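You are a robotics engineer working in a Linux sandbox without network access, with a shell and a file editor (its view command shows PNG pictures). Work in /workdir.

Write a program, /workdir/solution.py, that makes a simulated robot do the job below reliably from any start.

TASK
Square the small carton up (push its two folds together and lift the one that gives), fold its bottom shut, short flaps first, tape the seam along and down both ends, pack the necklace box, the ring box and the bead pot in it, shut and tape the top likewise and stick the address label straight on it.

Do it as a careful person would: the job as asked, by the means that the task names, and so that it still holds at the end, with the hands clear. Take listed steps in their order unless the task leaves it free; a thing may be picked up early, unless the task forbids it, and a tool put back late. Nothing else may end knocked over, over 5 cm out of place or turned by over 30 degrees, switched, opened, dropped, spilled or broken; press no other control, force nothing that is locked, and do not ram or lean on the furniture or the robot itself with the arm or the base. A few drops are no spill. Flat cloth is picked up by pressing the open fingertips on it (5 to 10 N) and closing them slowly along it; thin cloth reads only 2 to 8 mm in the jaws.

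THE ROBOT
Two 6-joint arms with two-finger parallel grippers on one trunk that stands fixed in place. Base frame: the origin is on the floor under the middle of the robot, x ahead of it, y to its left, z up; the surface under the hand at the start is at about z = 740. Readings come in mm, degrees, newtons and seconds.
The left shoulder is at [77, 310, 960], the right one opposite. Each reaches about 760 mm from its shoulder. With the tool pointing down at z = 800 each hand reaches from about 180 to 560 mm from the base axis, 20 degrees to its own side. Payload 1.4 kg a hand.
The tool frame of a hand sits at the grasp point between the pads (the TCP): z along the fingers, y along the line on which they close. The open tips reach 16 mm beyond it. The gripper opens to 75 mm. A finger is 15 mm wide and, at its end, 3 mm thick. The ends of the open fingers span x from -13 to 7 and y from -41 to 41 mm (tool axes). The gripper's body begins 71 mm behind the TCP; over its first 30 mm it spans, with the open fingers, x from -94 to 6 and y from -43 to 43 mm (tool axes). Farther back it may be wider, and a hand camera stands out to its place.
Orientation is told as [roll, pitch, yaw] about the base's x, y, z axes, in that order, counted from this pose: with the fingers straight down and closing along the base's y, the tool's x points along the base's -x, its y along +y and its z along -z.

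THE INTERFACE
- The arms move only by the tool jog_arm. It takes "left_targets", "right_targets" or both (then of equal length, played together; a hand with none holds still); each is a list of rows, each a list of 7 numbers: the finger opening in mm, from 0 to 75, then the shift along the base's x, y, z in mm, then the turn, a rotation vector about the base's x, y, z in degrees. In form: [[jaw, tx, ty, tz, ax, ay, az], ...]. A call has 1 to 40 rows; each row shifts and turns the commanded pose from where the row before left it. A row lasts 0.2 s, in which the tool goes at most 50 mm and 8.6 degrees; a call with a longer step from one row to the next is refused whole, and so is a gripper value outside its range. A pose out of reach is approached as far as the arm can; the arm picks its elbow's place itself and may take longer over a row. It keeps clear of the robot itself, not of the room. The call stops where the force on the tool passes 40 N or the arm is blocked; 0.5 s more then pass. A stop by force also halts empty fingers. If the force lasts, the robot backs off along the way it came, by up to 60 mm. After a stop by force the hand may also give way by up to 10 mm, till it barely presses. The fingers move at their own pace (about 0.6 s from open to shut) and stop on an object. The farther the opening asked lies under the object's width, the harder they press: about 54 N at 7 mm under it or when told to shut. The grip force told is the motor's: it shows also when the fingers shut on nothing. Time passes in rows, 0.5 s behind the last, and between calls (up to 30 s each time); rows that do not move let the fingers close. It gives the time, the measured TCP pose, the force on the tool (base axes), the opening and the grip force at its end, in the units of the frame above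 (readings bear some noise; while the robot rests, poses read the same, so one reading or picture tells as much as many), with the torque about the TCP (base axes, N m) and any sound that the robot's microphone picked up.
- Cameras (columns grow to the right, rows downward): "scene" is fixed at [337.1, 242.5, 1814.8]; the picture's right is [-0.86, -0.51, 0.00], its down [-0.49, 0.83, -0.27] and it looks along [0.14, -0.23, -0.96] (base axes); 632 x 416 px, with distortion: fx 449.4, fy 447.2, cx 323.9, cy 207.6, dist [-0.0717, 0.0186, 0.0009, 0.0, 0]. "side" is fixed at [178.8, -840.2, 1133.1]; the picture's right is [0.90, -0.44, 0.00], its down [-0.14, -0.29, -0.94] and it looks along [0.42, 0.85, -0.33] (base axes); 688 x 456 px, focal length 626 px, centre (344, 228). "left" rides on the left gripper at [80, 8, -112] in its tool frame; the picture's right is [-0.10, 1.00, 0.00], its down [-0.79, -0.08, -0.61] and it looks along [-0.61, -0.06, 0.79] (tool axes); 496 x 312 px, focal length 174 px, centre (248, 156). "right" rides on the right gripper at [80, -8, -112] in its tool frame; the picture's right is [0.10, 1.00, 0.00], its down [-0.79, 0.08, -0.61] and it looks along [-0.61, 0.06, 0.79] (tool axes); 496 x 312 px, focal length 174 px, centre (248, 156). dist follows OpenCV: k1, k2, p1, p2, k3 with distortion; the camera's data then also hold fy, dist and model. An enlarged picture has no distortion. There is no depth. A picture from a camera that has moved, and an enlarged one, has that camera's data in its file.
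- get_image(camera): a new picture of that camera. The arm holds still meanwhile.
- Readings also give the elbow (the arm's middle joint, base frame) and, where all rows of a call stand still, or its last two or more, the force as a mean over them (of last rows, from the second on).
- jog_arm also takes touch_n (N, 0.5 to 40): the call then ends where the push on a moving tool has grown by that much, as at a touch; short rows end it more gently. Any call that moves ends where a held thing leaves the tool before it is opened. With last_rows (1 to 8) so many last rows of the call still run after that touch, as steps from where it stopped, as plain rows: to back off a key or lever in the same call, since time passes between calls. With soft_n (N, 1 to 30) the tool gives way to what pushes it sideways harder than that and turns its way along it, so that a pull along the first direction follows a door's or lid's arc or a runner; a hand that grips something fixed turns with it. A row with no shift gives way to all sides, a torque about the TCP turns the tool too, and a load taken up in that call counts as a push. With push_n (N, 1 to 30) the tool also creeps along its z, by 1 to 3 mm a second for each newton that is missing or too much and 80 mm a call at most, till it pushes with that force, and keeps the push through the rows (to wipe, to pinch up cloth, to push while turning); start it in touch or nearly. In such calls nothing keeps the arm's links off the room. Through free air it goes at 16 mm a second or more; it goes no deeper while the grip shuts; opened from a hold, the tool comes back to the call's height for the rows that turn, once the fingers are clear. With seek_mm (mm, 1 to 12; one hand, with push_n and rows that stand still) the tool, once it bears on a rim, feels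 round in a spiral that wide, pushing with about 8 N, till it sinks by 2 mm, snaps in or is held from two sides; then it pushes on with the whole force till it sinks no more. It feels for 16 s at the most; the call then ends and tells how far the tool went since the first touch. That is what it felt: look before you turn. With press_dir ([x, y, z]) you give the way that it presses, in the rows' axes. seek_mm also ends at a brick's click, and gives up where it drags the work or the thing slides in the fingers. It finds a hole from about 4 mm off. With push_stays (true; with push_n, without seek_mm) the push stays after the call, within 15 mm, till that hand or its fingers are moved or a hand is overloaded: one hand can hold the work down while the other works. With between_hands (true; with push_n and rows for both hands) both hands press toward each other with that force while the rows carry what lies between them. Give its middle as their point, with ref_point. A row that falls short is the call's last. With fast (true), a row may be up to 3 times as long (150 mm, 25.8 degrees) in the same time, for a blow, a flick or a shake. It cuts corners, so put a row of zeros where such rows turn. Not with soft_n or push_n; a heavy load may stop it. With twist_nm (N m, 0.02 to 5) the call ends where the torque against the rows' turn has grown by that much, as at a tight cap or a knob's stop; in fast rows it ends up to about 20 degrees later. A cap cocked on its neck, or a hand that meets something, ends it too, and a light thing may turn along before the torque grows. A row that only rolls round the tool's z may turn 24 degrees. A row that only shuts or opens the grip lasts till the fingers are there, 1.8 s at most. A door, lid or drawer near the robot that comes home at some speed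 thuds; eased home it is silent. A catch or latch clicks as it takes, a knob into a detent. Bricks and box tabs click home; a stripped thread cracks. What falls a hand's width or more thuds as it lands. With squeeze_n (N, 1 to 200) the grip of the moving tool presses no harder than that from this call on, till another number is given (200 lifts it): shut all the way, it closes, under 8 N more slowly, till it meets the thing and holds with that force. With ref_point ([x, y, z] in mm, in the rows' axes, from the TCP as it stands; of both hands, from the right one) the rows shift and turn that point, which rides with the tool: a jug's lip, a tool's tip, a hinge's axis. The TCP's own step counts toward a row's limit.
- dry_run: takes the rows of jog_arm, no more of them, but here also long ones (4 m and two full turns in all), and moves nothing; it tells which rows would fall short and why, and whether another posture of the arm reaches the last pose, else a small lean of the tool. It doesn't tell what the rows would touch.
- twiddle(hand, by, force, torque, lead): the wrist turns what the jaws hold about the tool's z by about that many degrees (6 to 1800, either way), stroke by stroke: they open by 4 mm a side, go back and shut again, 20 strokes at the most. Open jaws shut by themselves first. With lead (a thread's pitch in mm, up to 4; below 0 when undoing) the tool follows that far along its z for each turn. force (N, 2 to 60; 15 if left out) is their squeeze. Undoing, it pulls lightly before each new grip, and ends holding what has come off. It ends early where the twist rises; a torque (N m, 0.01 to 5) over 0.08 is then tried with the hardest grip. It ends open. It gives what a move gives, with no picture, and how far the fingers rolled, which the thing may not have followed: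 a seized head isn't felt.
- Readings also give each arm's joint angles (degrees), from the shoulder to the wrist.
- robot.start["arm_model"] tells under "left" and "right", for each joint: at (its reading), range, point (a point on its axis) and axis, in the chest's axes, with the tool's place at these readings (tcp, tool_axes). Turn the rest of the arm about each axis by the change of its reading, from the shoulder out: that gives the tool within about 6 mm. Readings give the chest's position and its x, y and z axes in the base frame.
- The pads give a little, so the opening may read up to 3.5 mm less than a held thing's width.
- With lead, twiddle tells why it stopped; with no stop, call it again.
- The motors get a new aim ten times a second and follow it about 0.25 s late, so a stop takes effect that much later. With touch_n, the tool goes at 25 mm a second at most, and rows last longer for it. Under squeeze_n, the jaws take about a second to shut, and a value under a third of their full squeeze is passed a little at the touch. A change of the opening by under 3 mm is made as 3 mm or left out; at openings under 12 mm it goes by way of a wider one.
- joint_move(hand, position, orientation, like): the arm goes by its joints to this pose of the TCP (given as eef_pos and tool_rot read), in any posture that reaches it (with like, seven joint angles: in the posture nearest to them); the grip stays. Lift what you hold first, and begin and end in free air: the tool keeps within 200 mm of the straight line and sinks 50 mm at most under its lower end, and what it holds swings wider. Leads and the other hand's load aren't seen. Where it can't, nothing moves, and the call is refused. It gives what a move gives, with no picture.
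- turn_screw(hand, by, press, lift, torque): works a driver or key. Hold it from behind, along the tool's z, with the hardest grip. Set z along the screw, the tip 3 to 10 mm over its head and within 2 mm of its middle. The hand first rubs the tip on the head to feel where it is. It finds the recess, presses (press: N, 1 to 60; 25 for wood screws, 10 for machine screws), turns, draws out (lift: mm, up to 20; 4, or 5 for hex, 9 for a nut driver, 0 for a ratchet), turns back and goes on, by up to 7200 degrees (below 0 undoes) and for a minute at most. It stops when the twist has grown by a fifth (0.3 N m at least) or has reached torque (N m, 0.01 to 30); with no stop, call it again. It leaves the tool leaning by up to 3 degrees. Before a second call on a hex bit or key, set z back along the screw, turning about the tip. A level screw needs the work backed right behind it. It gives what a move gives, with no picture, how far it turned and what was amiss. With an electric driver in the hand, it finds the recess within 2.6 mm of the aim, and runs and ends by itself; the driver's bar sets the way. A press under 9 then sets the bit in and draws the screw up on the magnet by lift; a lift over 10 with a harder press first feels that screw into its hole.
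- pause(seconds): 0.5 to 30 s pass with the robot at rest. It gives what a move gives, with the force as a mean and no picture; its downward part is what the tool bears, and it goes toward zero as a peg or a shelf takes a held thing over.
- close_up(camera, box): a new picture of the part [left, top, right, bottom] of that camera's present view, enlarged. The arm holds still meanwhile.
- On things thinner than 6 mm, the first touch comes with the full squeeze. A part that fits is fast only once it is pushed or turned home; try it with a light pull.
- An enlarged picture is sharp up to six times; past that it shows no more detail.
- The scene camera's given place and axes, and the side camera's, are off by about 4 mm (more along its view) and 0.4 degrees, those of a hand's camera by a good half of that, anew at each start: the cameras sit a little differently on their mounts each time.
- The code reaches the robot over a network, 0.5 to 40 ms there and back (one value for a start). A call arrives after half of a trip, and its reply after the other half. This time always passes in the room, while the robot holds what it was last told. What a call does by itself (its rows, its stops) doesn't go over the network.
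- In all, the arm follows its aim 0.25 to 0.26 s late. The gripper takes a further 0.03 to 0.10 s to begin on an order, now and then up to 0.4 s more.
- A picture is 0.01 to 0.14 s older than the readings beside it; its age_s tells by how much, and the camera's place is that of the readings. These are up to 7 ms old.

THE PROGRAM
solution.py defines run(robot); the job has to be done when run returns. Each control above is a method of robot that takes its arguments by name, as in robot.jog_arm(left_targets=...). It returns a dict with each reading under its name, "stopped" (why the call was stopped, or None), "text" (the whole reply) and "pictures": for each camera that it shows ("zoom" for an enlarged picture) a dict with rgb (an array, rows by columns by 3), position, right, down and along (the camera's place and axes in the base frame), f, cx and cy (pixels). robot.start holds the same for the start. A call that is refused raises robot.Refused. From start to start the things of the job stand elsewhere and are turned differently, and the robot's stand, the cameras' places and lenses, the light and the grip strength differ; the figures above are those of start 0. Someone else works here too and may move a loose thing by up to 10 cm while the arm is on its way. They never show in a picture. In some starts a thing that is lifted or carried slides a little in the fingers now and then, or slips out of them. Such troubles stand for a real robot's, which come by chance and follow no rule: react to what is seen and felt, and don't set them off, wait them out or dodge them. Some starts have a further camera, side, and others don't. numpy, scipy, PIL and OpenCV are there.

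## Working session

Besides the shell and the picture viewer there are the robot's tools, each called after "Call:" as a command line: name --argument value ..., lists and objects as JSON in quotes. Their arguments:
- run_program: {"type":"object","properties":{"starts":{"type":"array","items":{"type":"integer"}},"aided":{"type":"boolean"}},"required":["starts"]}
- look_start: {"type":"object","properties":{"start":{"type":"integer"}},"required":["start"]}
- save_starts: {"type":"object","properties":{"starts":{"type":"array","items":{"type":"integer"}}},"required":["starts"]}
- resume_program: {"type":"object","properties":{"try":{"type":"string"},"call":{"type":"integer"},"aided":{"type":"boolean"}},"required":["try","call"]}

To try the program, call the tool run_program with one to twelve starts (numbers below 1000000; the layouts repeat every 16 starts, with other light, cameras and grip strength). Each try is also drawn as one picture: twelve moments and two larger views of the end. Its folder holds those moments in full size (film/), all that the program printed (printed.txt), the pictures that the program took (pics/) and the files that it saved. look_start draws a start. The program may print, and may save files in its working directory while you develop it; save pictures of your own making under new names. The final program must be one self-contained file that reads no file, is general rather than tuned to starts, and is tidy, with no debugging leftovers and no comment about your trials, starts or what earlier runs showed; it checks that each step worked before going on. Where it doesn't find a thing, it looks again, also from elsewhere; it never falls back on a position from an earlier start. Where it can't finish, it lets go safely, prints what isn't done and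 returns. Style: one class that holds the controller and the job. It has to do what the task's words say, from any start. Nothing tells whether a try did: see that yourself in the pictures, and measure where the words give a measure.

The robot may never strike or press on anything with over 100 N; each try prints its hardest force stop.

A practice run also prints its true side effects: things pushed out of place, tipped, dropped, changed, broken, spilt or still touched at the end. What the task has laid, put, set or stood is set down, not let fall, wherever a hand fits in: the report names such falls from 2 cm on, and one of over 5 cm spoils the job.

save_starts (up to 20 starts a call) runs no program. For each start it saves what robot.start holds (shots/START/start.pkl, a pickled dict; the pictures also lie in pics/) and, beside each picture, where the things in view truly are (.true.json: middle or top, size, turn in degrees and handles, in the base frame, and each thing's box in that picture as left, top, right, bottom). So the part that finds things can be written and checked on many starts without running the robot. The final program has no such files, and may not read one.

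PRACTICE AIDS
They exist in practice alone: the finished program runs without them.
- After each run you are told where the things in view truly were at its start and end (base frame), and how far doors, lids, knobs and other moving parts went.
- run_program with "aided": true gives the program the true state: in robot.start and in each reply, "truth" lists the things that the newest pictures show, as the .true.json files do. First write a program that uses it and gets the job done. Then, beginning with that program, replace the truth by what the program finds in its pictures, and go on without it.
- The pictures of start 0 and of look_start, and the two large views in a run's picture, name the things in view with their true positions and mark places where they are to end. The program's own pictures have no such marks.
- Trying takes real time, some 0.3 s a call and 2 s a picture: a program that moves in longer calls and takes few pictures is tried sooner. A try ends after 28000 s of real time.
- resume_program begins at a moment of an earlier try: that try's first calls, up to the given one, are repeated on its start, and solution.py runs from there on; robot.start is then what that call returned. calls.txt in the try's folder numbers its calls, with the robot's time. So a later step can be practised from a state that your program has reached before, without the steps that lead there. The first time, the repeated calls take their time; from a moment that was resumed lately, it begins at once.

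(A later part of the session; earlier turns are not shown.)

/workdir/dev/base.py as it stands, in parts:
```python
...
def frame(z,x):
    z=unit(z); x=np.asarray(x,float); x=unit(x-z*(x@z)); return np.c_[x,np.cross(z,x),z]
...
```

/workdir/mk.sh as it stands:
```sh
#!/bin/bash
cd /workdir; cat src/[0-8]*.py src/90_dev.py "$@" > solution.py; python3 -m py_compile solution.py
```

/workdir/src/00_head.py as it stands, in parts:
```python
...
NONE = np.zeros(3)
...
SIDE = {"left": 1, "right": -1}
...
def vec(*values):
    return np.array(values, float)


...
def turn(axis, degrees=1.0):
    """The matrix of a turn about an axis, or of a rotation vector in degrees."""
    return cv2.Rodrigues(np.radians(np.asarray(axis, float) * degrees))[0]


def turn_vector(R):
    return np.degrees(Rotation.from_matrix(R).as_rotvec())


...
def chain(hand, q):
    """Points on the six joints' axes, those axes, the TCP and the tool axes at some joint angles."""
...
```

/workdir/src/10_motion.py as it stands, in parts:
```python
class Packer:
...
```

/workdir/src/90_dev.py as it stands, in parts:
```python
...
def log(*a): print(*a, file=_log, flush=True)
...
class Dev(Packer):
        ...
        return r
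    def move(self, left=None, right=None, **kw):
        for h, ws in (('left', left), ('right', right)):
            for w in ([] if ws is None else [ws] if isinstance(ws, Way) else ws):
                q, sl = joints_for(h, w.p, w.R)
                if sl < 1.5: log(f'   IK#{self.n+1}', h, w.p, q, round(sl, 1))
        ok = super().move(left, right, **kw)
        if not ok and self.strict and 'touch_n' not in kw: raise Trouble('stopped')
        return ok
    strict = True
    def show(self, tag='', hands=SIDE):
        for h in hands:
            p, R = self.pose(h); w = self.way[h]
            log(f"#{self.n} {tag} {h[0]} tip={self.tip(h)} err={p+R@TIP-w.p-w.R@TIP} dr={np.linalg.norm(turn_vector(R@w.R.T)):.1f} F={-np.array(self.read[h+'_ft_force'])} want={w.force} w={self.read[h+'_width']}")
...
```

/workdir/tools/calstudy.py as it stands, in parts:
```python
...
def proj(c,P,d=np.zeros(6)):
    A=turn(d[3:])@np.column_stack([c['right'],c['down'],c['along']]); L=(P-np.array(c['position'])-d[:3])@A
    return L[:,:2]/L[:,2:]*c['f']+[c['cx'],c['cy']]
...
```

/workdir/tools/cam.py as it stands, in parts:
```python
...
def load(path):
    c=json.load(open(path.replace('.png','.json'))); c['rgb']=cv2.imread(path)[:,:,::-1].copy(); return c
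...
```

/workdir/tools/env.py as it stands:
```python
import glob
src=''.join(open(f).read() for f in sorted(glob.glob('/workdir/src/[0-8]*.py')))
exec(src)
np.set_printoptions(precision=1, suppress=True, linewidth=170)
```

```bash
cd /workdir; cat > tools/calfit.py <<'E'
exec(open('tools/calstudy.py').read().split("if __name__")[0])
res=pickle.load(open('/tmp/cal.pkl','rb'))
def grav(hand,q):
    P,H,p,R=chain(hand,q); ms=[((P[1]+P[2])/2,1.4,2),((P[2]+P[3])/2,1.0,3),((P[3]+P[4])/2,.45,4),(P[4]+R@vec(0,0,20),.4,5),(P[4]+R@vec(0,0,85),.8,6)]
    return np.array([sum(np.cross(c-P[j],-Z*9.81*m)@H[j] for c,m,k in ms if j<k)/1000 for j in range(6)])
def delta(hand,q,dq,c,extra=np.zeros(6),base=NONE):
    _,_,p0,R0=chain(hand,q); _,_,p1,R1=chain(hand,q+dq); T=R1@turn(extra[3:])@R0.T; cam=np.array(c['position'])
    return np.r_[p1+T@(cam-p0)+R1@extra[:3]+base-cam,turn_vector(T)]
models={'off':lambda x,q,g,s:x[:6],
 'off+gain':lambda x,q,g,s:x[:6]+x[6:12]*(q-vec(30,30,80,30,90,0))/60,
 'off+grav':lambda x,q,g,s:x[:6]+x[6:12]*g/vec(1,5,5,1,1,1),
 'off+lash':lambda x,q,g,s:x[:6]+x[6:12]*s,
 'off+gsign':lambda x,q,g,s:x[:6]+x[6:12]*np.tanh(g/.1),
 'off+gain+grav':lambda x,q,g,s:x[:6]+x[6:12]*(q-vec(30,30,80,30,90,0))/60+x[12:18]*g/vec(1,5,5,1,1,1),
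 }
for s,rows in res.items():
  for hand in SIDE:
    rs=[r for r in rows if r[0]==hand and len(r[7][0])>55 and np.abs(r[5][:3]).max()<36]
    G=[grav(hand,r[2]) for r in rs]
    for name,m in models.items():
        def f(x,prior=True):
            out=[]
            for (h,c,q,pose,prev,d,sd,(W,n,goal)),g in zip(rs,G):
                e=delta(h,q,m(x,q,g,np.sign(q-prev)),c,x[18:24],x[24:27]); out.append(((proj(c,W,e)-goal)*n).sum(1)[::2])
            return np.concatenate(out+([x[:18]/2,x[18:21]/.5,x[21:24]/.06,x[24:27]/.5] if prior else []))
        r=least_squares(f,np.zeros(27),loss='soft_l1',f_scale=.7); x=r.x
        print(s[-2:],hand,len(rs),f'{name:14}',round(np.median(np.abs(f(x,0))),2),x[:6],x[6:12],x[12:18] if name.count('+')>1 else '',x[18:24],x[24:])
E
python3 tools/calfit.py
```

```text
t0 left 21 off            0.6 [ 0.3  0.4  0.3  2.   0.9 -2.8] [ 0. -0.  0.  0. -0. -0.]  [ 4.3  1.3 -1.  -0.  -0.3 -0. ] [9.9 3.4 5.1]
t0 left 21 off+gain       0.56 [-0.  -1.3  1.5  2.3  0.8 -2.9] [ 1.1  0.6 -0.2 -0.3  0.3  0. ]  [ 3.6  1.2 -0.1  0.  -0.1 -0. ] [11.6 -0.1  0.1]
t0 left 21 off+grav       0.56 [ 0.4 -1.1  0.8  1.9  0.9 -2.9] [ 0.   0.3 -0.2  0.3  0.   0. ]  [ 4.   1.  -0.3 -0.  -0.2 -0. ] [10.3  3.5  0.3]
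t0 left 21 off+lash       0.6 [ 0.3  0.3 -0.1  2.4  0.8 -2.9] [-0.1  0.   0.   0.   0.  -0.1]  [ 4.5  0.2 -2.5 -0.2 -0.2 -0. ] [9.7 3.4 1.3]
t0 left 21 off+gsign      0.6 [ 0.4  0.2  0.1  1.   0.9 -2.9] [ 0.   0.2  0.1  1.  -0.1  0. ]  [ 4.3  1.2 -1.5 -0.  -0.2 -0. ] [9.7 3.5 4.1]
t0 left 21 off+gain+grav  0.55 [-0.  -4.   2.   2.6  0.9 -2.9] [ 1.  -0.5  0.2 -0.2  0.2  0.1] [-0.   1.3 -0.7  0.1  0.1 -0. ] [ 3.6  1.1  0.1 -0.  -0.1 -0. ] [11.   0.1  0.2]
t0 right 21 off            0.47 [ 0.4 -0.2 -0.1  2.6  0.6 -2.2] [-0. -0. -0.  0.  0.  0.]  [ 2.6 -0.5 -2.  -0.  -0.4  0. ] [ 9.3 -2.4  0.6]
t0 right 21 off+gain       0.47 [ 0.4  0.8 -1.6  3.1  0.6 -2.2] [-0.2 -0.1  0.3  0.1  0.2  0. ]  [ 3.  -0.5 -2.2 -0.  -0.5  0. ] [ 5.5 -2.6  0.3]
t0 right 21 off+grav       0.46 [ 0.4  0.6 -0.5  2.6  0.6 -2.2] [-0.  -0.2 -0.1  0.2  0.  -0. ]  [ 2.7 -0.5 -0.8 -0.  -0.5  0. ] [ 7.1 -2.5  3. ]
t0 right 21 off+lash       0.46 [ 0.4  0.1 -0.8  3.   0.6 -2.2] [-0.1 -0.   0.1  0.   0.  -0. ]  [ 1.9 -0.3 -2.4 -0.  -0.3  0. ] [ 7.4 -2.3  0.4]
t0 right 21 off+gsign      0.46 [ 0.4 -0.  -0.1  2.4  0.5 -2.2] [-0.  -0.  -0.1  0.1 -0.  -0. ]  [ 2.7 -0.5 -1.3  0.  -0.5  0. ] [ 8.4 -2.9  1.9]
t0 right 21 off+gain+grav  0.47 [ 0.3 -2.3 -1.6  3.1  0.6 -2.2] [-0.1 -1.8  1.1  0.7  0.7  0. ] [ 0.   1.6 -0.4  0.3  1.   0. ] [ 3.1 -0.3 -1.5  0.  -0.5  0. ] [ 5.9 -1.9  0.2]
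t4 left 14 off            0.45 [-0.8 -0.1 -0.3 -1.3 -1.1 -1. ] [-0.  0. -0. -0.  0. -0.]  [-2.2  2.8 -3.3 -0.1 -0.  -0. ] [-12.7  -0.2  -0. ]
t4 left 14 off+gain       0.42 [-1.  -2.7  2.3 -1.4 -1.1 -1. ] [ 1.5  1.9  0.6  0.2 -0.1  0. ]  [-1.9  3.4 -0.5 -0.  -0.  -0. ] [-6.  -2.7 -0.2]
t4 left 14 off+grav       0.46 [-0.6 -2.5  1.9 -1.5 -1.  -0.9] [ 0.   0.6 -1.2  0.4  0.9  0. ]  [-2.1  2.8 -0.2 -0.1 -0.  -0. ] [-10.1  -0.3  -0.2]
t4 left 14 off+lash       0.35 [-0.9  0.2 -0.6 -1.4 -1.2 -1.1] [-0.1  0.  -0.  -0.1  0.   0. ]  [-2.   2.7 -4.8 -0.1  0.  -0. ] [-13.1  -0.    0.1]
t4 left 14 off+gsign      0.46 [-0.9 -0.2 -0.1 -0.7 -1.2 -1. ] [ 0.  -0.2 -0.1 -0.7  0.1 -0. ]  [-2.3  2.6 -2.6 -0.1 -0.  -0. ] [-12.6  -0.2  -0. ]
t4 left 14 off+gain+grav  0.4 [-0.7 -5.7  0.5 -1.7 -0.9 -1.1] [ 1.1  2.5  2.7  2.   0.3 -0.2] [0.  1.3 1.3 0.8 1.2 0. ] [-0.7  3.1 -0.1 -0.  -0.1 -0. ] [-4.9 -0.7 -0.1]
t4 right 17 off            0.54 [ 0.7 -0.3  0.7  2.2  1.6 -4.6] [-0. -0. -0. -0. -0.  0.]  [ 4.7  1.9 -3.4  0.  -0.1 -0. ] [10.9  2.7  2.1]
t4 right 17 off+gain       0.54 [ 0.7 -0.  -0.2  2.9  1.7 -4.5] [-0.1 -0.1 -0.1 -0.5 -0.  -0.1]  [ 4.6  2.1 -0.9  0.  -0.1 -0. ] [8.  1.8 1.5]
t4 right 17 off+grav       0.51 [ 0.9  0.2  0.2  2.3  1.7 -4.4] [-0.  -0.  -0.3  0.4 -0.1 -0. ]  [ 3.8  2.2 -0.8 -0.  -0.  -0. ] [7.9 0.5 3. ]
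t4 right 17 off+lash       0.5 [ 0.7 -0.1 -0.1  2.8  1.6 -4.5] [-0.1  0.   0.1  0.  -0.  -0. ]  [ 4.3  2.  -3.   0.  -0.  -0. ] [10.   1.8  0.2]
t4 right 17 off+gsign      0.5 [ 0.8 -0.1  0.3  2.   1.7 -4.5] [ 0.  -0.1  0.3  0.2 -0.  -0. ]  [ 4.2  1.8 -2.8  0.  -0.1 -0. ] [10.2  1.5  2.9]
t4 right 17 off+gain+grav  0.51 [ 0.8 -2.3  0.3  2.4  1.8 -4.4] [-0.1 -1.2  0.7  0.6 -0.5 -0.1] [-0.   1.3 -0.8  0.7 -0.7  0. ] [ 4.7  2.  -0.1 -0.  -0.1 -0. ] [7.7 1.8 2.2]
```

```bash
cd /workdir; python3 - <<'E'
import pickle,numpy as np,cv2,glob
T,out,scene,zoom=pickle.load(open('runs/071_start0/hc.pkl','rb'))
for c in (scene,zoom,out[0][1]): print({k:(v.shape if k=='rgb' else v) for k,v in c.items()})
ims=[]
for s in range(16):
    st=pickle.load(open(f'shots/{s}/start.pkl','rb')); ims.append(cv2.resize(st['pictures']['scene']['rgb'][:,:,::-1],None,fx=.62,fy=.62,interpolation=cv2.INTER_AREA))
cv2.imwrite('view/a.png',np.vstack([np.hstack(ims[i:i+4]) for i in range(0,16,4)]))
E
```

```text
{'position': array([ 337.1,  242.5, 1814.8]), 'right': array([-0.8612, -0.5082,  0.    ]), 'down': array([-0.4898,  0.83  , -0.2668]), 'along': array([ 0.1356, -0.2298, -0.9638]), 'f': 449.4, 'cx': 323.9, 'cy': 207.6, 'fy': 447.2, 'dist': array([-0.0717,  0.0186,  0.0009,  0.    ,  0.    ]), 'model': 'radial', 'age_s': 0.046, 'rgb': (416, 632, 3)}
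{'position': array([ 337.1,  242.5, 1814.8]), 'right': array([-0.8612, -0.5082,  0.    ]), 'down': array([-0.4898,  0.83  , -0.2668]), 'along': array([ 0.1356, -0.2298, -0.9638]), 'f': 1052.1, 'cx': 257.9, 'cy': 402.1, 'age_s': 0.086, 'rgb': (415, 632, 3)}
{'position': array([ 505.9,   80.5, 1006.1]), 'right': array([ 0.8435, -0.2816,  0.4575]), 'down': array([-0.5043, -0.7083,  0.4938]), 'along': array([ 0.185 , -0.6473, -0.7395]), 'f': 173.8, 'cx': 248.0, 'cy': 156.0, 'age_s': 0.027, 'rgb': (312, 496, 3)}
```

View /workdir/view/a.png

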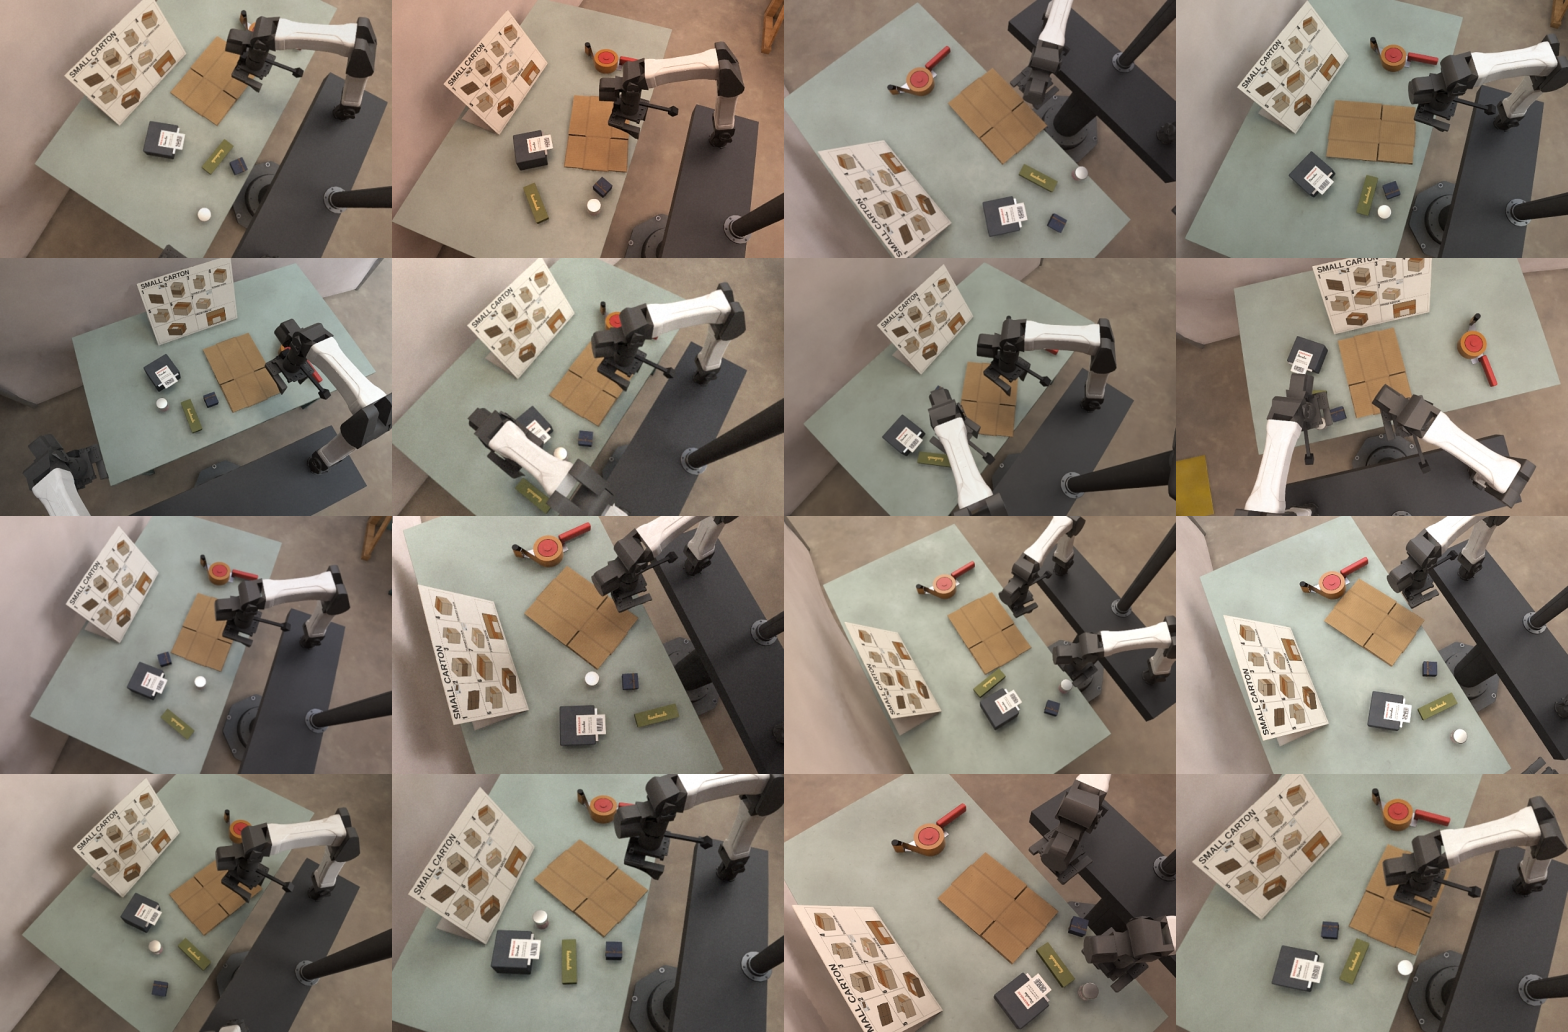

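```bash
cd /workdir; python3 - <<'E'
exec(open('tools/env.py').read())
import pickle
rows=[]
for hand in SIDE:
  ims=[]
  for s in range(0,16,2):
    st=pickle.load(open(f'shots/{s}/start.pkl','rb')); c=st['pictures'][hand]; pk=Packer(type('R',(),{'start':st})); p,R=pk.pose(hand)
    A=np.column_stack([c['right'],c['down'],c['along']]); 
    print(hand,s,(R.T@(c['position']-p)).round(1),(R.T@A[:,2]).round(3).tolist(),c['f'],st[hand+'_width'])
    im=cv2.resize(c['rgb'][110:180,190:306,::-1],None,fx=3,fy=3,interpolation=cv2.INTER_CUBIC)
    for sy in (1,-1):
        L=(p+R@vec(0,sy*39,16)-c['position'])@A; uv=L[:2]/L[2]*c['f']+[c['cx']-190,c['cy']-110]; cv2.circle(im,tuple((uv*3).round().astype(int).tolist()),2,(0,0,255),-1)
    ims.append(im)
  rows+=[np.hstack(ims[:4]),np.hstack(ims[4:])]
cv2.imwrite('view/a.png',np.vstack(rows))
E
```

```text
left 0 [  79.5    7.3 -111.3] [-0.61, -0.059, 0.79] 173.8 75.0
left 2 [  79.2    7.9 -111.4] [-0.61, -0.06, 0.79] 173.8 75.0
left 4 [  79.7    7.4 -111.8] [-0.607, -0.06, 0.792] 173.8 75.1
left 6 [  79.9    8.1 -111.4] [-0.61, -0.06, 0.79] 173.8 75.1
left 8 [  80.     7.5 -111.3] [-0.609, -0.059, 0.791] 173.8 75.0
left 10 [  79.7    7.5 -111.8] [-0.607, -0.06, 0.792] 173.8 74.9
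left 12 [  79.6    8.2 -111.6] [-0.61, -0.059, 0.791] 173.8 75.0
left 14 [  79.3    8.3 -111.5] [-0.609, -0.061, 0.791] 173.8 75.1
right 0 [  79.7   -7.1 -112.3] [-0.611, 0.06, 0.79] 173.8 75.0
right 2 [  80.4   -7.8 -112.2] [-0.609, 0.059, 0.791] 173.8 75.0
right 4 [  79.7   -7.1 -112.1] [-0.608, 0.058, 0.792] 173.8 75.1
right 6 [  78.6   -7.8 -112.3] [-0.609, 0.06, 0.791] 173.8 75.1
right 8 [  79.    -7.1 -112.2] [-0.609, 0.061, 0.791] 173.8 75.0
right 10 [  79.5   -7.2 -112.1] [-0.608, 0.06, 0.791] 173.8 74.9
right 12 [  79.1   -8.1 -112. ] [-0.609, 0.059, 0.791] 173.8 75.0
right 14 [  79.6   -8.7 -112.5] [-0.608, 0.059, 0.792] 173.8 75.1
```

View /workdir/view/a.png

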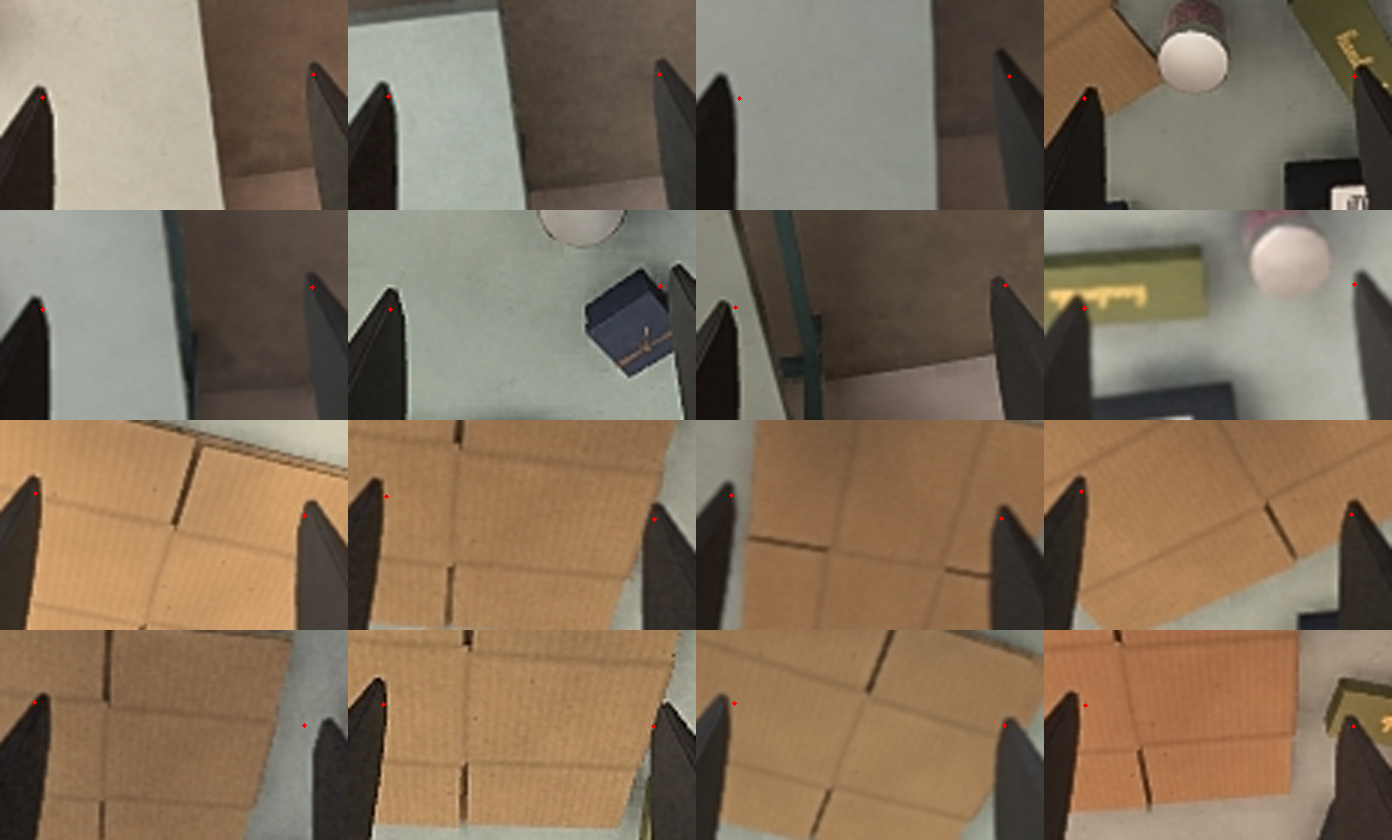

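```bash
cd /workdir; mkdir -p old; cp -r src old/src_v1
cat > src/00_head.py <<'E'
"""Squares a carton up, shuts and tapes its bottom, packs it, shuts and tapes its top and labels it.

Units are mm, degrees and newtons, in the robot's base frame as the scene camera sees it.
"""
import re
from collections import namedtuple
from itertools import product

import cv2
import numpy as np
from scipy.optimize import least_squares
from scipy.spatial.transform import Rotation

X, Y, Z = np.eye(3)
NONE = np.zeros(3)
TABLE = 740.0
DOWN = np.diag([-1.0, 1.0, -1.0])           # tool axes with the fingers straight down
TIP = np.array([0.0, 0.0, 16.0])            # the fingertips in the tool's frame
LENS = np.array([80.0, 0.0, -112.0])        # a hand's camera in the tool's frame
SIDE = {"left": 1, "right": -1}
OTHER = {"left": "right", "right": "left"}

# The arms: link lengths, joint ranges and joint stiffness (N m / rad).
UPPER, FORE, LINK = 264.0, np.hypot(245, 60), 74.0
BEND = np.degrees(np.arctan2(60, 245))
HAND = np.array([44.0, 0.0, 166.3])
RANGE = np.array([[-148, 173], [-88, 118], [2, 175], [-88, 88], [2, 178], [-118, 118]], float)
STIFF = np.array([80.0, 80.0, 80.0, 10.0, 10.0, 10.0])
# How far an arm may differ from its readings: six joint zeros, its base's place and its camera's place.
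SKEW_SPREAD = np.array([0.7, 0.4, 0.5, 2.5, 1.5, 3.0, 12, 12, 4, 2.5, 2.5, 2.5])

# Where a hand is wanted: TCP, tool axes, opening, and the force and the torque about the TCP that it exerts.
Way = namedtuple("Way", "p R jaw force torque")
# A block: its middle, its axes and half of its size.
Block = namedtuple("Block", "p R half")
# A picture: the camera, three colour maps (logarithms, 0 on the table top) and where the robot hides nothing.
View = namedtuple("View", "p R f centre red yellow light free")


class Trouble(Exception):
    """A step has failed."""


# -------------------------------------------------------------------- geometry

def vec(*values):
    return np.array(values, float)


def norm(v):
    return np.linalg.norm(v, axis=-1)


def unit(v):
    return v / norm(v)


def sin(degrees):
    return np.sin(np.radians(degrees))


def cos(degrees):
    return np.cos(np.radians(degrees))


def heading(v):
    return np.degrees(np.arctan2(v[1], v[0]))


def level(degrees):
    """The level direction with this heading."""
    return vec(cos(degrees), sin(degrees), 0)


def nearest(angle, to, period=360):
    return to + (angle - to + period / 2) % period - period / 2


def turn(axis, degrees=1.0):
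    """The matrix of a turn about an axis, or of a rotation vector in degrees."""
    return cv2.Rodrigues(np.radians(np.asarray(axis, float) * degrees))[0]


def turn_vector(R):
    return np.degrees(Rotation.from_matrix(R).as_rotvec())


def axes(z, x):
    """Tool axes with the fingers along z and the camera's side towards x."""
    z = unit(z)
    x = unit(x - z * (x @ z))
    return np.column_stack([x, np.cross(z, x), z])


def grid(xs, ys, zs):
    return np.array(list(product(xs, ys, zs)), float)


def corners(block, grow=0.0):
    return block.p + (grid(*[(-1, 1)] * 3) * (block.half + grow)) @ block.R.T


def outside(points, block):
    """How far the nearest of some points lies outside a block (below 0: inside)."""
    beyond = np.abs((points - block.p) @ block.R) - block.half
    return (norm(np.maximum(beyond, 0)) + np.minimum(beyond.max(axis=1), 0)).min()


# -------------------------------------------------------------------- the arms

def joints_for(hand, p, R):
    """The joint angles for a tool pose."""
    side = SIDE[hand]
    wrist = p - R @ HAND - vec(60, 300 * side, 960)
    swing = heading(wrist)
    local = turn(Z, -swing) @ R
    pitch = np.degrees(np.arctan2(-local[2, 2], local[0, 2]))
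    yaw = np.degrees(np.arcsin(np.clip(local[1, 2], -1, 1)))
    rest = (turn(Y, pitch) @ turn(Z, yaw)).T @ local
    roll = np.degrees(np.arctan2(rest[2, 1], rest[1, 1]))
    out, up = np.hypot(*wrist[:2]) - 20 - LINK * cos(pitch), wrist[2] + LINK * sin(pitch)
    elbow = np.degrees(np.arccos(np.clip((out ** 2 + up ** 2 - UPPER ** 2 - FORE ** 2) / (2 * UPPER * FORE), -1, 1)))
    shoulder = np.degrees(np.arctan2(out, up) - np.arctan2(FORE * sin(elbow), UPPER + FORE * cos(elbow)))
    return vec(-side * swing, shoulder, elbow + BEND, pitch - (shoulder + elbow + BEND - 90), 90 + side * yaw, -side * roll)


def chain(hand, q):
    """Points on the six joints' axes, those axes, the TCP and the tool axes at some joint angles."""
    side = SIDE[hand]
    base, R1 = vec(60, 300 * side, 960), turn(Z, -side * q[0])
    shoulder = base + R1 @ vec(20, 0, 0)
    elbow = shoulder + R1 @ turn(Y, q[1]) @ vec(0, 0, UPPER)
    R3 = R1 @ turn(Y, q[1] + q[2] - 90)
    fourth = elbow + R3 @ vec(245, 0, 60)
    R4 = R3 @ turn(Y, q[3])
    wrist = fourth + R4 @ vec(LINK, 0, 0)
    R = R4 @ turn(Z, side * (q[4] - 90)) @ turn(X, -side * q[5]) @ turn(Y, 90)
    points = np.array([base, shoulder, elbow, fourth, wrist, wrist])
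    hinges = np.array([-side * Z, R1[:, 1], R1[:, 1], R1[:, 1], side * R4[:, 2], -side * R[:, 2]])
    return points, hinges, wrist + R @ HAND, R


def leeway(hand, q):
    """About how many degrees a posture keeps from the joints' ends, a stretched elbow and the robot's body."""
    wrist = chain(hand, q)[0][3:5]
    body = wrist[:, 0] - np.interp(wrist[:, 2], [860, 900, 940, 1000], [212, 186, 122, 90])
    return min((q - RANGE[:, 0]).min(), (RANGE[:, 1] - q).min(), (q[2] - BEND - 12) / 2, body.min() / 3)


def spine(hand, q):
    """Points along the middle of an arm, from the shoulder into the hand."""
    points, _, p, R = chain(hand, q)
    knots = [*points[1:5], p + R @ vec(0, 0, -86)]
    return np.vstack([np.linspace(a, b, count) for a, b, count in zip(knots, knots[1:], (8, 12, 4, 5))])


def hand_parts(jaw):
    """The fingers, the gripper's body, its motor and the camera as convex parts in the tool's frame."""
    sections = ((-8, 16, 3), (-25, -5, 7), (-60, -35, 15), (-100, -52, 24), (-94, -71, 24))
    fingers = [np.vstack([grid((7, x / 2, x), (s * jaw / 2, s * (jaw / 2 + thick)), (z,)) for x, z, thick in sections])
               for s in (1, -1)]
    return fingers + [grid((6, -44, -94), (-43, 0, 43), (-71, -101)), grid((-14, -74), (-30, 30), (-130, -166, -195)),
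                      grid((10, 40, 68, 92), (-20, 20), (-100, -124))]


def touch(point, R, jaw=0.0, push=NONE, at=TIP):
    """The way that brings the tool's point `at` to a point and pushes there."""
    lever = R @ at
    return Way(point - lever, R, jaw, np.asarray(push, float), np.cross(lever, push) / 1000)


def between(a, b, share):
    R = turn(turn_vector(b.R @ a.R.T), share) @ a.R
    return Way(a.p + (b.p - a.p) * share, R, b.jaw, a.force + (b.force - a.force) * share,
               a.torque + (b.torque - a.torque) * share)


E
cat > src/05_sight.py <<'E'
# -------------------------------------------------------------------- pictures

def project(view, points):
    local = (points - view.p) @ view.R
    return local[..., :2] / np.maximum(local[..., 2:], 5) * view.f + view.centre


def nudged(view, change):
    """The same picture, as taken by a camera that is shifted and turned."""
    return view._replace(p=view.p + change[:3], R=turn(change[3:]) @ view.R)


def sample(view, image, points):
    """The values of an image at a sheet of points in the room."""
    where = (project(view, points) - 0.5).astype(np.float32)
    return cv2.remap(image.astype(np.float32), where[..., 0], where[..., 1], cv2.INTER_LINEAR)


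def silhouette(view, parts, window=None, fine=1):
    """The share of each pixel that convex parts cover; the window is (left, top, columns, rows, pixel size)."""
    left, top, columns, rows, size = window or (0, 0, *view.light.shape[::-1], 1)
    canvas = np.zeros((rows * fine, columns * fine), np.uint8)
    for part in parts:
        points = np.clip((project(view, part) - (left, top)) * fine / size - 0.5, -8000, 8000)
        cv2.fillConvexPoly(canvas, cv2.convexHull(np.round(points * 16).astype(np.int32)), 255, cv2.LINE_8, 4)
    return cv2.resize(canvas, (columns, rows), interpolation=cv2.INTER_AREA).astype(np.float32) / 255


def fit(sights, shape, guess, spread, blurs=(7, 4, 2, 1, 1), moved=lambda view, x: view):
    """Fit the silhouette of shape(x) to masks; a sight is a view, a mask and where that mask can be trusted.

    Gives x, its information matrix, and the share of the silhouette that is wrong or could not be seen."""
    guess, spread = np.array(guess, float), np.array(spread, float)
    crops = []
    for view, mask, known in sights:
        points = project(view, np.vstack(shape(guess)))
        extent = np.ptp(points, axis=0).max()
        low = np.maximum(points.min(axis=0) - 0.25 * extent - 6, 0).astype(int)
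        high = np.minimum(points.max(axis=0) + 0.25 * extent + 6, mask.shape[::-1]).astype(int)
        size = max(1, round((high - low).max() / 220))
        columns, rows = (high - low) // size
        if min(columns, rows) > 8:
            cut = np.s_[low[1]:low[1] + rows * size, low[0]:low[0] + columns * size]
            crops.append((view, (*low, columns, rows, size), *(
                cv2.resize(image[cut].astype(np.float32), (columns, rows), interpolation=cv2.INTER_AREA)
                for image in (mask * known, known))))
    if not crops:
        return guess, np.diag(spread ** -2), 1.0

    def misfit(x, blur):
        parts = shape(x)
        return np.concatenate([
            cv2.GaussianBlur(silhouette(moved(view, x), parts, window, 4) * known - mask, (0, 0), blur)
            [::blur, ::blur].ravel() for view, window, mask, known in crops]) * blur ** 1.5

    x = guess.copy()
    for blur in blurs:
        for _ in range(3):
            steps = spread * 0.02 * (blur + 1)
            slopes = np.column_stack([misfit(x + step, blur) - misfit(x - step, blur) for step in np.diag(steps)]) / (2 * steps)
            information = slopes.T @ slopes + np.diag(spread ** -2)
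            x -= np.linalg.solve(information, slopes.T @ misfit(x, blur) + (x - guess) / spread ** 2)
    wrong = seen = whole = 0.0
    for view, window, mask, known in crops:
        cover = silhouette(moved(view, x), shape(x), window, 4)
        around = cv2.blur(cover, (max(window[2:4]) // 10,) * 2) > 0.01
        wrong += np.abs(cover * known - mask)[around].sum()
        seen, whole = seen + (cover * known).sum(), whole + cover.sum()
    return x, information, wrong / seen if seen > 0.3 * whole > 0 else 1.0


E
cat > src/10_motion.py <<'E'
class Packer:
    def __init__(self, robot):
        self.robot = robot
        self.read = dict(robot.start)
        self.scene = robot.start["pictures"]["scene"]
        self.skew = {hand: np.zeros(12) for hand in SIDE}
        self.held = {hand: np.zeros((0, 3)) for hand in SIDE}       # points of what a hand carries, in its frame
        self.things = {}                                            # blocks around what stands on the table
        self.tints = {}                                             # the table top's colour in each camera
        self.asked, self.way = {}, {}
        for hand in SIDE:
            self.take_over(hand, min(75.0, self.read[hand + "_width"]))

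    # ---------------------------------------------------------------- moving

    def call(self, name, **arguments):
        reply = getattr(self.robot, name)(**arguments)
        self.read.update(reply)
        return reply

    def reading(self, hand):
        turned = Rotation.from_euler("xyz", self.read[hand + "_tool_rot"], degrees=True).as_matrix()
        return np.array(self.read[hand + "_eef_pos"], float), turned @ DOWN

    def place(self, hand, q):
        """Where the tool truly is when the motors read these angles."""
        p, R = chain(hand, q + self.skew[hand][:6])[2:]
        return p + self.skew[hand][6:9], R

    def joints(self, hand, way):
        """The motors' angles that truly bring the tool to a way."""
        return joints_for(hand, way.p - self.skew[hand][6:9], way.R) - self.skew[hand][:6]

    def pose(self, hand):
        return self.place(hand, joints_for(hand, *self.reading(hand)))

    def tip(self, hand, at=TIP):
        p, R = self.pose(hand)
        return p + R @ at

    def width(self, hand):
        return self.read[hand + "_width"]

    def take_over(self, hand, jaw):
        """Go on from where the hand is, as the robot does after a stop."""
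        self.asked[hand] = self.reading(hand)
        self.way[hand] = Way(*self.pose(hand), jaw, NONE, NONE)

    def command(self, hand, way):
        """The pose to ask of the soft arm so that it comes to lie, and to push, as the way says."""
        q = self.joints(hand, way)
        points, hinges, p, _ = chain(hand, q)
        q = q + np.degrees((np.cross(hinges, p - points) @ way.force / 1000 + hinges @ way.torque) / STIFF)
        wanted = chain(hand, q)[2]
        low, high = np.maximum(RANGE[:, 0] + 1.5, vec(-180, -180, BEND + 6, -180, -180, -180)), RANGE[:, 1] - 1.5
        for _ in range(3):                  # at a joint's end the others make up for the place
            if (q >= low).all() and (q <= high).all():
                break
            q = np.clip(q, low, high)
            points, hinges, p, _ = chain(hand, q)
            slopes = np.radians(np.cross(hinges, p - points)).T * ((q > low) & (q < high))
            q = q + np.linalg.solve(slopes.T @ slopes + np.diag([1.0, 1, 1, 4, 4, 4]), slopes.T @ (wanted - p))
        return chain(hand, np.clip(q, low, high))[2:]

    def move(self, left=None, right=None, speed=200.0, spin=40.0, rest=0, **options):
        """Take the hands through their ways together, on straight lines."""
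        plans = {hand: [ways] if isinstance(ways, Way) else list(ways)
                 for hand, ways in (("left", left), ("right", right)) if ways is not None}
        stations = {hand: [(self.way[hand], self.asked[hand])] for hand in plans}
        for k in range(max(map(len, plans.values()))):
            legs = {hand: (stations[hand][-1][0], plans[hand][min(k, len(plans[hand]) - 1)]) for hand in plans}
            seconds = max(max(norm(b.p - a.p) / speed, norm(turn_vector(b.R @ a.R.T)) / spin,
                              norm(self.command(hand, b)[0] - self.command(hand, a)[0]) / speed)
                          for hand, (a, b) in legs.items())
            count = max(1, int(np.ceil(seconds / 0.2 - 1e-6)))
            for step in range(1, count + 1):
                self.add_station(stations, {hand: between(*legs[hand], step / count) for hand in plans})
        for line in stations.values():
            line += line[-1:] * rest
        for first in range(0, len(next(iter(stations.values()))) - 1, 40):
            self.play({hand: line[first:first + 41] for hand, line in stations.items()}, options)

    def go(self, hand, ways, **options):
        self.move(**{hand: ways}, **options)

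    def add_station(self, stations, ways):
        """Append one step for each hand, cut into as many rows as the robot's limits ask for."""
        goals = {hand: self.command(hand, way) for hand, way in ways.items()}
        starts = {hand: stations[hand][-1][1] for hand in ways}
        steps = {hand: (goals[hand][0] - starts[hand][0], turn_vector(goals[hand][1] @ starts[hand][1].T)) for hand in ways}
        count = int(max(max(norm(shift) / 49, norm(twist) / 8.5) for shift, twist in steps.values())) + 1
        for hand, (shift, twist) in steps.items():
            p, R = starts[hand]
            stations[hand] += [(ways[hand], (p + shift * k / count, turn(twist, k / count) @ R)) for k in range(1, count + 1)]

    def play(self, stations, options):
        rows = {hand + "_targets": [[float(way.jaw), *map(float, p - p0), *map(float, turn_vector(R @ R0.T))]
                                    for (_, (p0, R0)), (way, (p, R)) in zip(line, line[1:])]
                for hand, line in stations.items()}
        reply = self.call("jog_arm", **rows, **options)
        short = re.search(r"out of reach[^\n]*?row (\d+)", reply["text"])
        for hand, line in stations.items():
            self.way[hand], self.asked[hand] = line[min(int(short.group(1)), len(line) - 1) if short else -1]
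            if reply["stopped"]:
                self.take_over(hand, self.way[hand].jaw)
        if reply["stopped"] or short:
            raise Trouble(f"an arm was stopped ({reply['stopped'] or 'out of reach'})")

    def shifted(self, hand, by=NONE, **changes):
        """The hand's present way, shifted and without its push."""
        return self.way[hand]._replace(**{"p": self.way[hand].p + by, "force": NONE, "torque": NONE, **changes})

    def settle(self, hand, way, at=TIP, within=1.5):
        """Go to a way through free air, and make up for what the joints' friction leaves over."""
        aim = way
        for _ in range(3):
            self.go(hand, aim, speed=100, rest=1)
            miss = way.p + way.R @ at - self.tip(hand, at)
            if norm(miss) < within or norm(miss) > 15:
                break
            aim = aim._replace(p=aim.p + miss)
        return aim.p - way.p

    # ---------------------------------------------------------------- finding a path

    def room(self, hand, q, jaw):
        """How far a posture keeps from each obstacle, less the distance that is wanted there."""
        p, R = self.place(hand, q)
        points = p + np.vstack([*hand_parts(jaw), self.held[hand]]) @ R.T
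        other, way = OTHER[hand], self.way[OTHER[hand]]
        theirs = way.p + np.vstack([*hand_parts(way.jaw), self.held[other]]) @ way.R.T
        arm, their_arm = spine(hand, q), spine(other, self.joints(other, way))
        blocks = [Block(vec(1000, 0, 0), np.eye(3), vec(780, 2000, TABLE)),          # the table
                  Block(vec(1020, -200, TABLE), np.eye(3), vec(300, 450, 280)),      # where the instructions stand
                  Block(vec(0, 0, 460), np.eye(3), vec(110, 400, 480)), *self.things.values()]
        return vec(*[min(outside(points, block) - 22, outside(arm[14:], block) - 55) for block in blocks],
                   norm(arm[:, None] - their_arm).min() - 165, norm(points[:, None] - theirs).min() - 40,
                   norm(points[:, None] - their_arm).min() - 70, norm(theirs[:, None] - arm).min() - 70,
                   norm(points[:, None] - arm[:14]).min() - 70, 3 * leeway(hand, q) - 9)

    def fits(self, hand, way):
        return self.room(hand, self.joints(hand, way), way.jaw).min() > 0

    def travel(self, hand, goal, upright=False, speed=240):
        """Go to a way around all obstacles, turning the joints evenly; upright keeps the hand's load level."""
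        start = self.way[hand]
        ends = [self.joints(hand, way) for way in (start, goal)]
        jaw = max(start.jaw, goal.jaw) if not len(self.held[hand]) else self.width(hand)
        least = [np.minimum(self.room(hand, q, jaw), 0) - 3 for q in ends]

        def postures(knots, step):
            return [q for a, b in zip(knots, knots[1:]) for q in np.linspace(a, b, int(np.abs(b - a).max() / step) + 2)[1:]]

        def clear(q):
            R = self.place(hand, q)[1]
            if upright and (R @ start.R.T)[2, 2] < cos(35):
                return False
            wanted = np.minimum(*[np.minimum(low + 0.8 * np.abs(q - end).max(), 0) for low, end in zip(least, ends)])
            return (self.room(hand, q, jaw) >= wanted).all()

        def raised(way, height):
            return self.joints(hand, way._replace(p=way.p + Z * height))

        random = np.random.default_rng(0)
        routes = [[]] + [[raised(start, a), raised(goal, b)] for a, b in product((0, 50, 110, 180), repeat=2)]
        routes += [[(ends[0] + ends[1]) / 2 + random.normal(size=6) * vec(15, 25, 25, 30, 25, 10) * (1 + k / 400)] for k in range(600)]
        routes += [[end + random.normal(size=6) * vec(15, 20, 20, 25, 20, 10) for end in ends] for _ in range(900)]
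        routes = [[ends[0], *route, ends[1]] for route in routes]
        for knots in sorted(routes, key=lambda knots: norm(np.diff(knots, axis=0) * vec(2, 2, 2, 1, 1, 0.5)).sum()):
            if all(map(clear, knots[1:-1])) and all(map(clear, postures(knots, 15))) and all(map(clear, postures(knots, 3))):
                path = [self.place(hand, q) for q in postures(knots, 8)]
                ways = [between(start, goal, (k + 1) / len(path))._replace(p=p, R=R) for k, (p, R) in enumerate(path)]
                return self.go(hand, ways[:-1] + [goal], speed=speed, spin=42)
        raise Trouble(f"no free path for the {hand} arm")

    def park(self, *hands):
        """Take hands out of the work's and the scene camera's way."""
        for hand in hands:
            side = SIDE[hand]
            self.travel(hand, touch(vec(250, 520 * side, 990), turn(Z, 45 * side) @ turn(Y, -20) @ DOWN, 75))

E
cat > src/20_look.py <<'E'
    # ---------------------------------------------------------------- looking

    def view(self, camera, picture):
        """Make a view of a picture: the camera's true place, colours against the table top's, the robot masked."""
        colour = np.log(cv2.GaussianBlur(picture["rgb"].astype(np.float32), (0, 0), 0.7) + 6)
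        view = View(np.array(picture["position"]), np.column_stack([picture[key] for key in ("right", "down", "along")]),
                    picture["f"], vec(picture["cx"], picture["cy"]),
                    colour[..., 0] - colour[..., 1], colour[..., 1] - colour[..., 2], colour[..., 1], None)
        if camera in SIDE:
            view = self.mounted(camera, view, self.reading(camera), self.skew[camera])
        parts = []
        for hand in SIDE:
            p, R = self.pose(hand)
            own = hand_parts(self.width(hand))[:3 if hand == camera else 5]
            parts += [p + (part[:, None] + grid(*[(-5, 5)] * 3) * (1 if hand == camera else 2)).reshape(-1, 3) @ R.T for part in own]
            if hand != camera:
                parts += [point + grid(*[(-50, 50)] * 3) for point in spine(hand, joints_for(hand, p, R))]
        free = silhouette(view, [part for part in parts if ((part - view.p) @ view.R)[:, 2].min() > 5]) == 0
        top = silhouette(view, [grid((x, x + 50), (y, y + 50), (TABLE,)) for x in range(350, 700, 50) for y in range(-650, 400, 50)
                                if (vec(x, y, TABLE) - view.p) @ view.R[:, 2] > 80]) > 0
        top &= free & (np.abs(view.red) < 0.2) & (np.abs(view.yellow - 0.05) < 0.25) & (view.light > np.log(70))
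        if top.mean() > 0.08 or camera not in self.tints:
            self.tints[camera] = [np.median(channel[top if top.any() else free]) for channel in view[4:7]]
        return View(*view[:4], *(channel - tint for channel, tint in zip(view[4:7], self.tints[camera])), free)

    @staticmethod
    def mounted(hand, view, reading, skew):
        """A hand camera's view, moved from its reported place to its true one."""
        p, R = chain(hand, joints_for(hand, *reading) + skew[:6])[2:]
        change = R @ reading[1].T
        return view._replace(p=p + skew[6:9] + R @ skew[9:] + change @ (view.p - reading[0]), R=change @ view.R)

    def look(self, camera):
        return self.view(camera, self.call("get_image", camera=camera)["pictures"][camera])

    def overview(self, point=None, size=None):
        """An undistorted picture by the scene camera: of all that it sees, or of a stretch around a point."""
        whole = self.scene["rgb"].shape[1::-1]
        box = vec(0, 0, *whole)
        if point is not None:
            local = (point - self.scene["position"]) @ np.column_stack([self.scene[key] for key in ("right", "down", "along")])
            middle = local[:2] / local[2] * self.scene["f"] + (self.scene["cx"], self.scene["cy"])
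            half = np.minimum(vec(whole[0] / whole[1], 1) * self.scene["f"] * size / 2 / local[2], box[2:] / 2)
            middle = np.clip(middle, half, whole - half)
            box = np.concatenate([middle - half, middle + half])
        return self.view("scene", self.call("close_up", camera="scene", box=[int(v) for v in box])["pictures"]["zoom"])

    def viewpoints(self, hand, point, distances, heights=(50, 62, 74, 86)):
        """Ways from which the hand's camera sees a point above the fingers, with their joint angles."""
        found = []
        for distance, height, bearing, roll in product(distances, heights, range(0, 360, 20), range(0, 360, 30)):
            towards = level(bearing) * cos(height) - Z * sin(height)
            R = axes(towards, level(roll) + Z * 0.01) @ turn(Y, 14)
            way = touch(point - towards * distance, R, 75, at=LENS)
            q = self.joints(hand, way)
            if (q > RANGE[:, 0] + 10).all() and (q < RANGE[:, 1] - 10).all() and q[2] > BEND + 25:
                found.append((way, q))
        return found

    def look_at(self, hand, point, distance, wish=lambda way: 0.0, **options):
        """Take a picture of a point with a hand, from the nearest good place."""
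        here = self.joints(hand, self.way[hand])
        choices = self.viewpoints(hand, point, (distance, distance * 1.2), **options)
        for way, _ in sorted(choices, key=lambda choice: wish(choice[0]) + 0.3 * norm(choice[1] - here)):
            if self.fits(hand, way):
                self.travel(hand, way)
                return self.look(hand)
        raise Trouble(f"the {hand} hand finds no place to look from")

E
python3 - <<'E'
import re
s=open('/workdir/src/90_dev.py').read()
a=s.index("    def move(self"); b=s.index("    def show(")
s=s[:a]+'''    def move(self, left=None, right=None, **kw):
        for h, ws in (('left', left), ('right', right)):
            for w in ([] if ws is None else [ws] if isinstance(ws, Way) else ws):
                q = self.joints(h, w); sl = leeway(h, q)
                if sl < 1.5: log(f'   IK#{self.n+1}', h, w.p, q, round(sl, 1))
        return super().move(left, right, **kw)
'''+s[b:]
open('/workdir/src/90_dev.py','w').write(s)
E
cat > dev/e32.py <<'E'
import time
def run(robot):
    c=Dev(robot); raw=[]; fr=[]
    view0=c.view
    def view(cam,pic): raw.append((c.tag,cam,pic,{k:v for k,v in c.read.items() if k not in('pictures','truth','text')})); return view0(cam,pic)
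    c.view=view
    c.things['all']=Block(vec(520,0,740),np.eye(3),vec(260,800,80))
    c.park('left','right'); c.tag='whole'; c.overview(); T=c.truth; t=T.get('small carton') or {'yaw':T['small carton inside']['yaw'],'centre':T['small carton front bottom flap']['pivot']}
    ex=level(t['yaw']); m=vec(*t['centre'])+ex*70+(np.cross(Z,ex)*50.5 if 'small carton' not in T else 0); c.tag='flat'; c.overview(m,450); c.tag='goods'; c.overview(vec(460,130,760),560)
    for hand in SIDE:
        t0=time.process_time(); V=c.viewpoints(hand,m,(290,350)); chosen=[]; W=vec(.5,1,1,1,1.5,.6)
        V=[v for v in V if c.fits(hand,v[0])]; log(hand,len(V),time.process_time()-t0)
        for k in range(7):
            v=max(V,key=lambda v:min([norm((v[1]-u[1])*W) for u in chosen] or [-abs(v[1][5])])); chosen.append(v)
        for way,q in sorted(chosen,key=lambda v:v[1][5]):
            t0=time.process_time(); q0=c.joints(hand,c.way[hand]); c.travel(hand,way); c.tag='cal'; c.look(hand); fr.append((hand,q0,q,joints_for(hand,*c.reading(hand)))); log(q,fr[-1][3]-q,round(time.process_time()-t0,1))
        for name in (('necklace box','ring box','bead pot','address label') if hand=='left' else ('red tape gun',)):
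            c.tag=name
            if name not in T: c.look('right')
            try: c.look_at(hand,vec(*T[name]['centre']),330 if 'gun' in name else 220,lambda w:60*norm(w.R[:,2]-unit(vec(.4,0,-1))))
            except Trouble as e: log(name,e)
        c.park(hand)
    pickle.dump((dict(T),raw,fr,robot.start['pictures']['scene']),open('hc.pkl','wb'))
E
./mk.sh dev/e32.py
```

```text
(no output)
```

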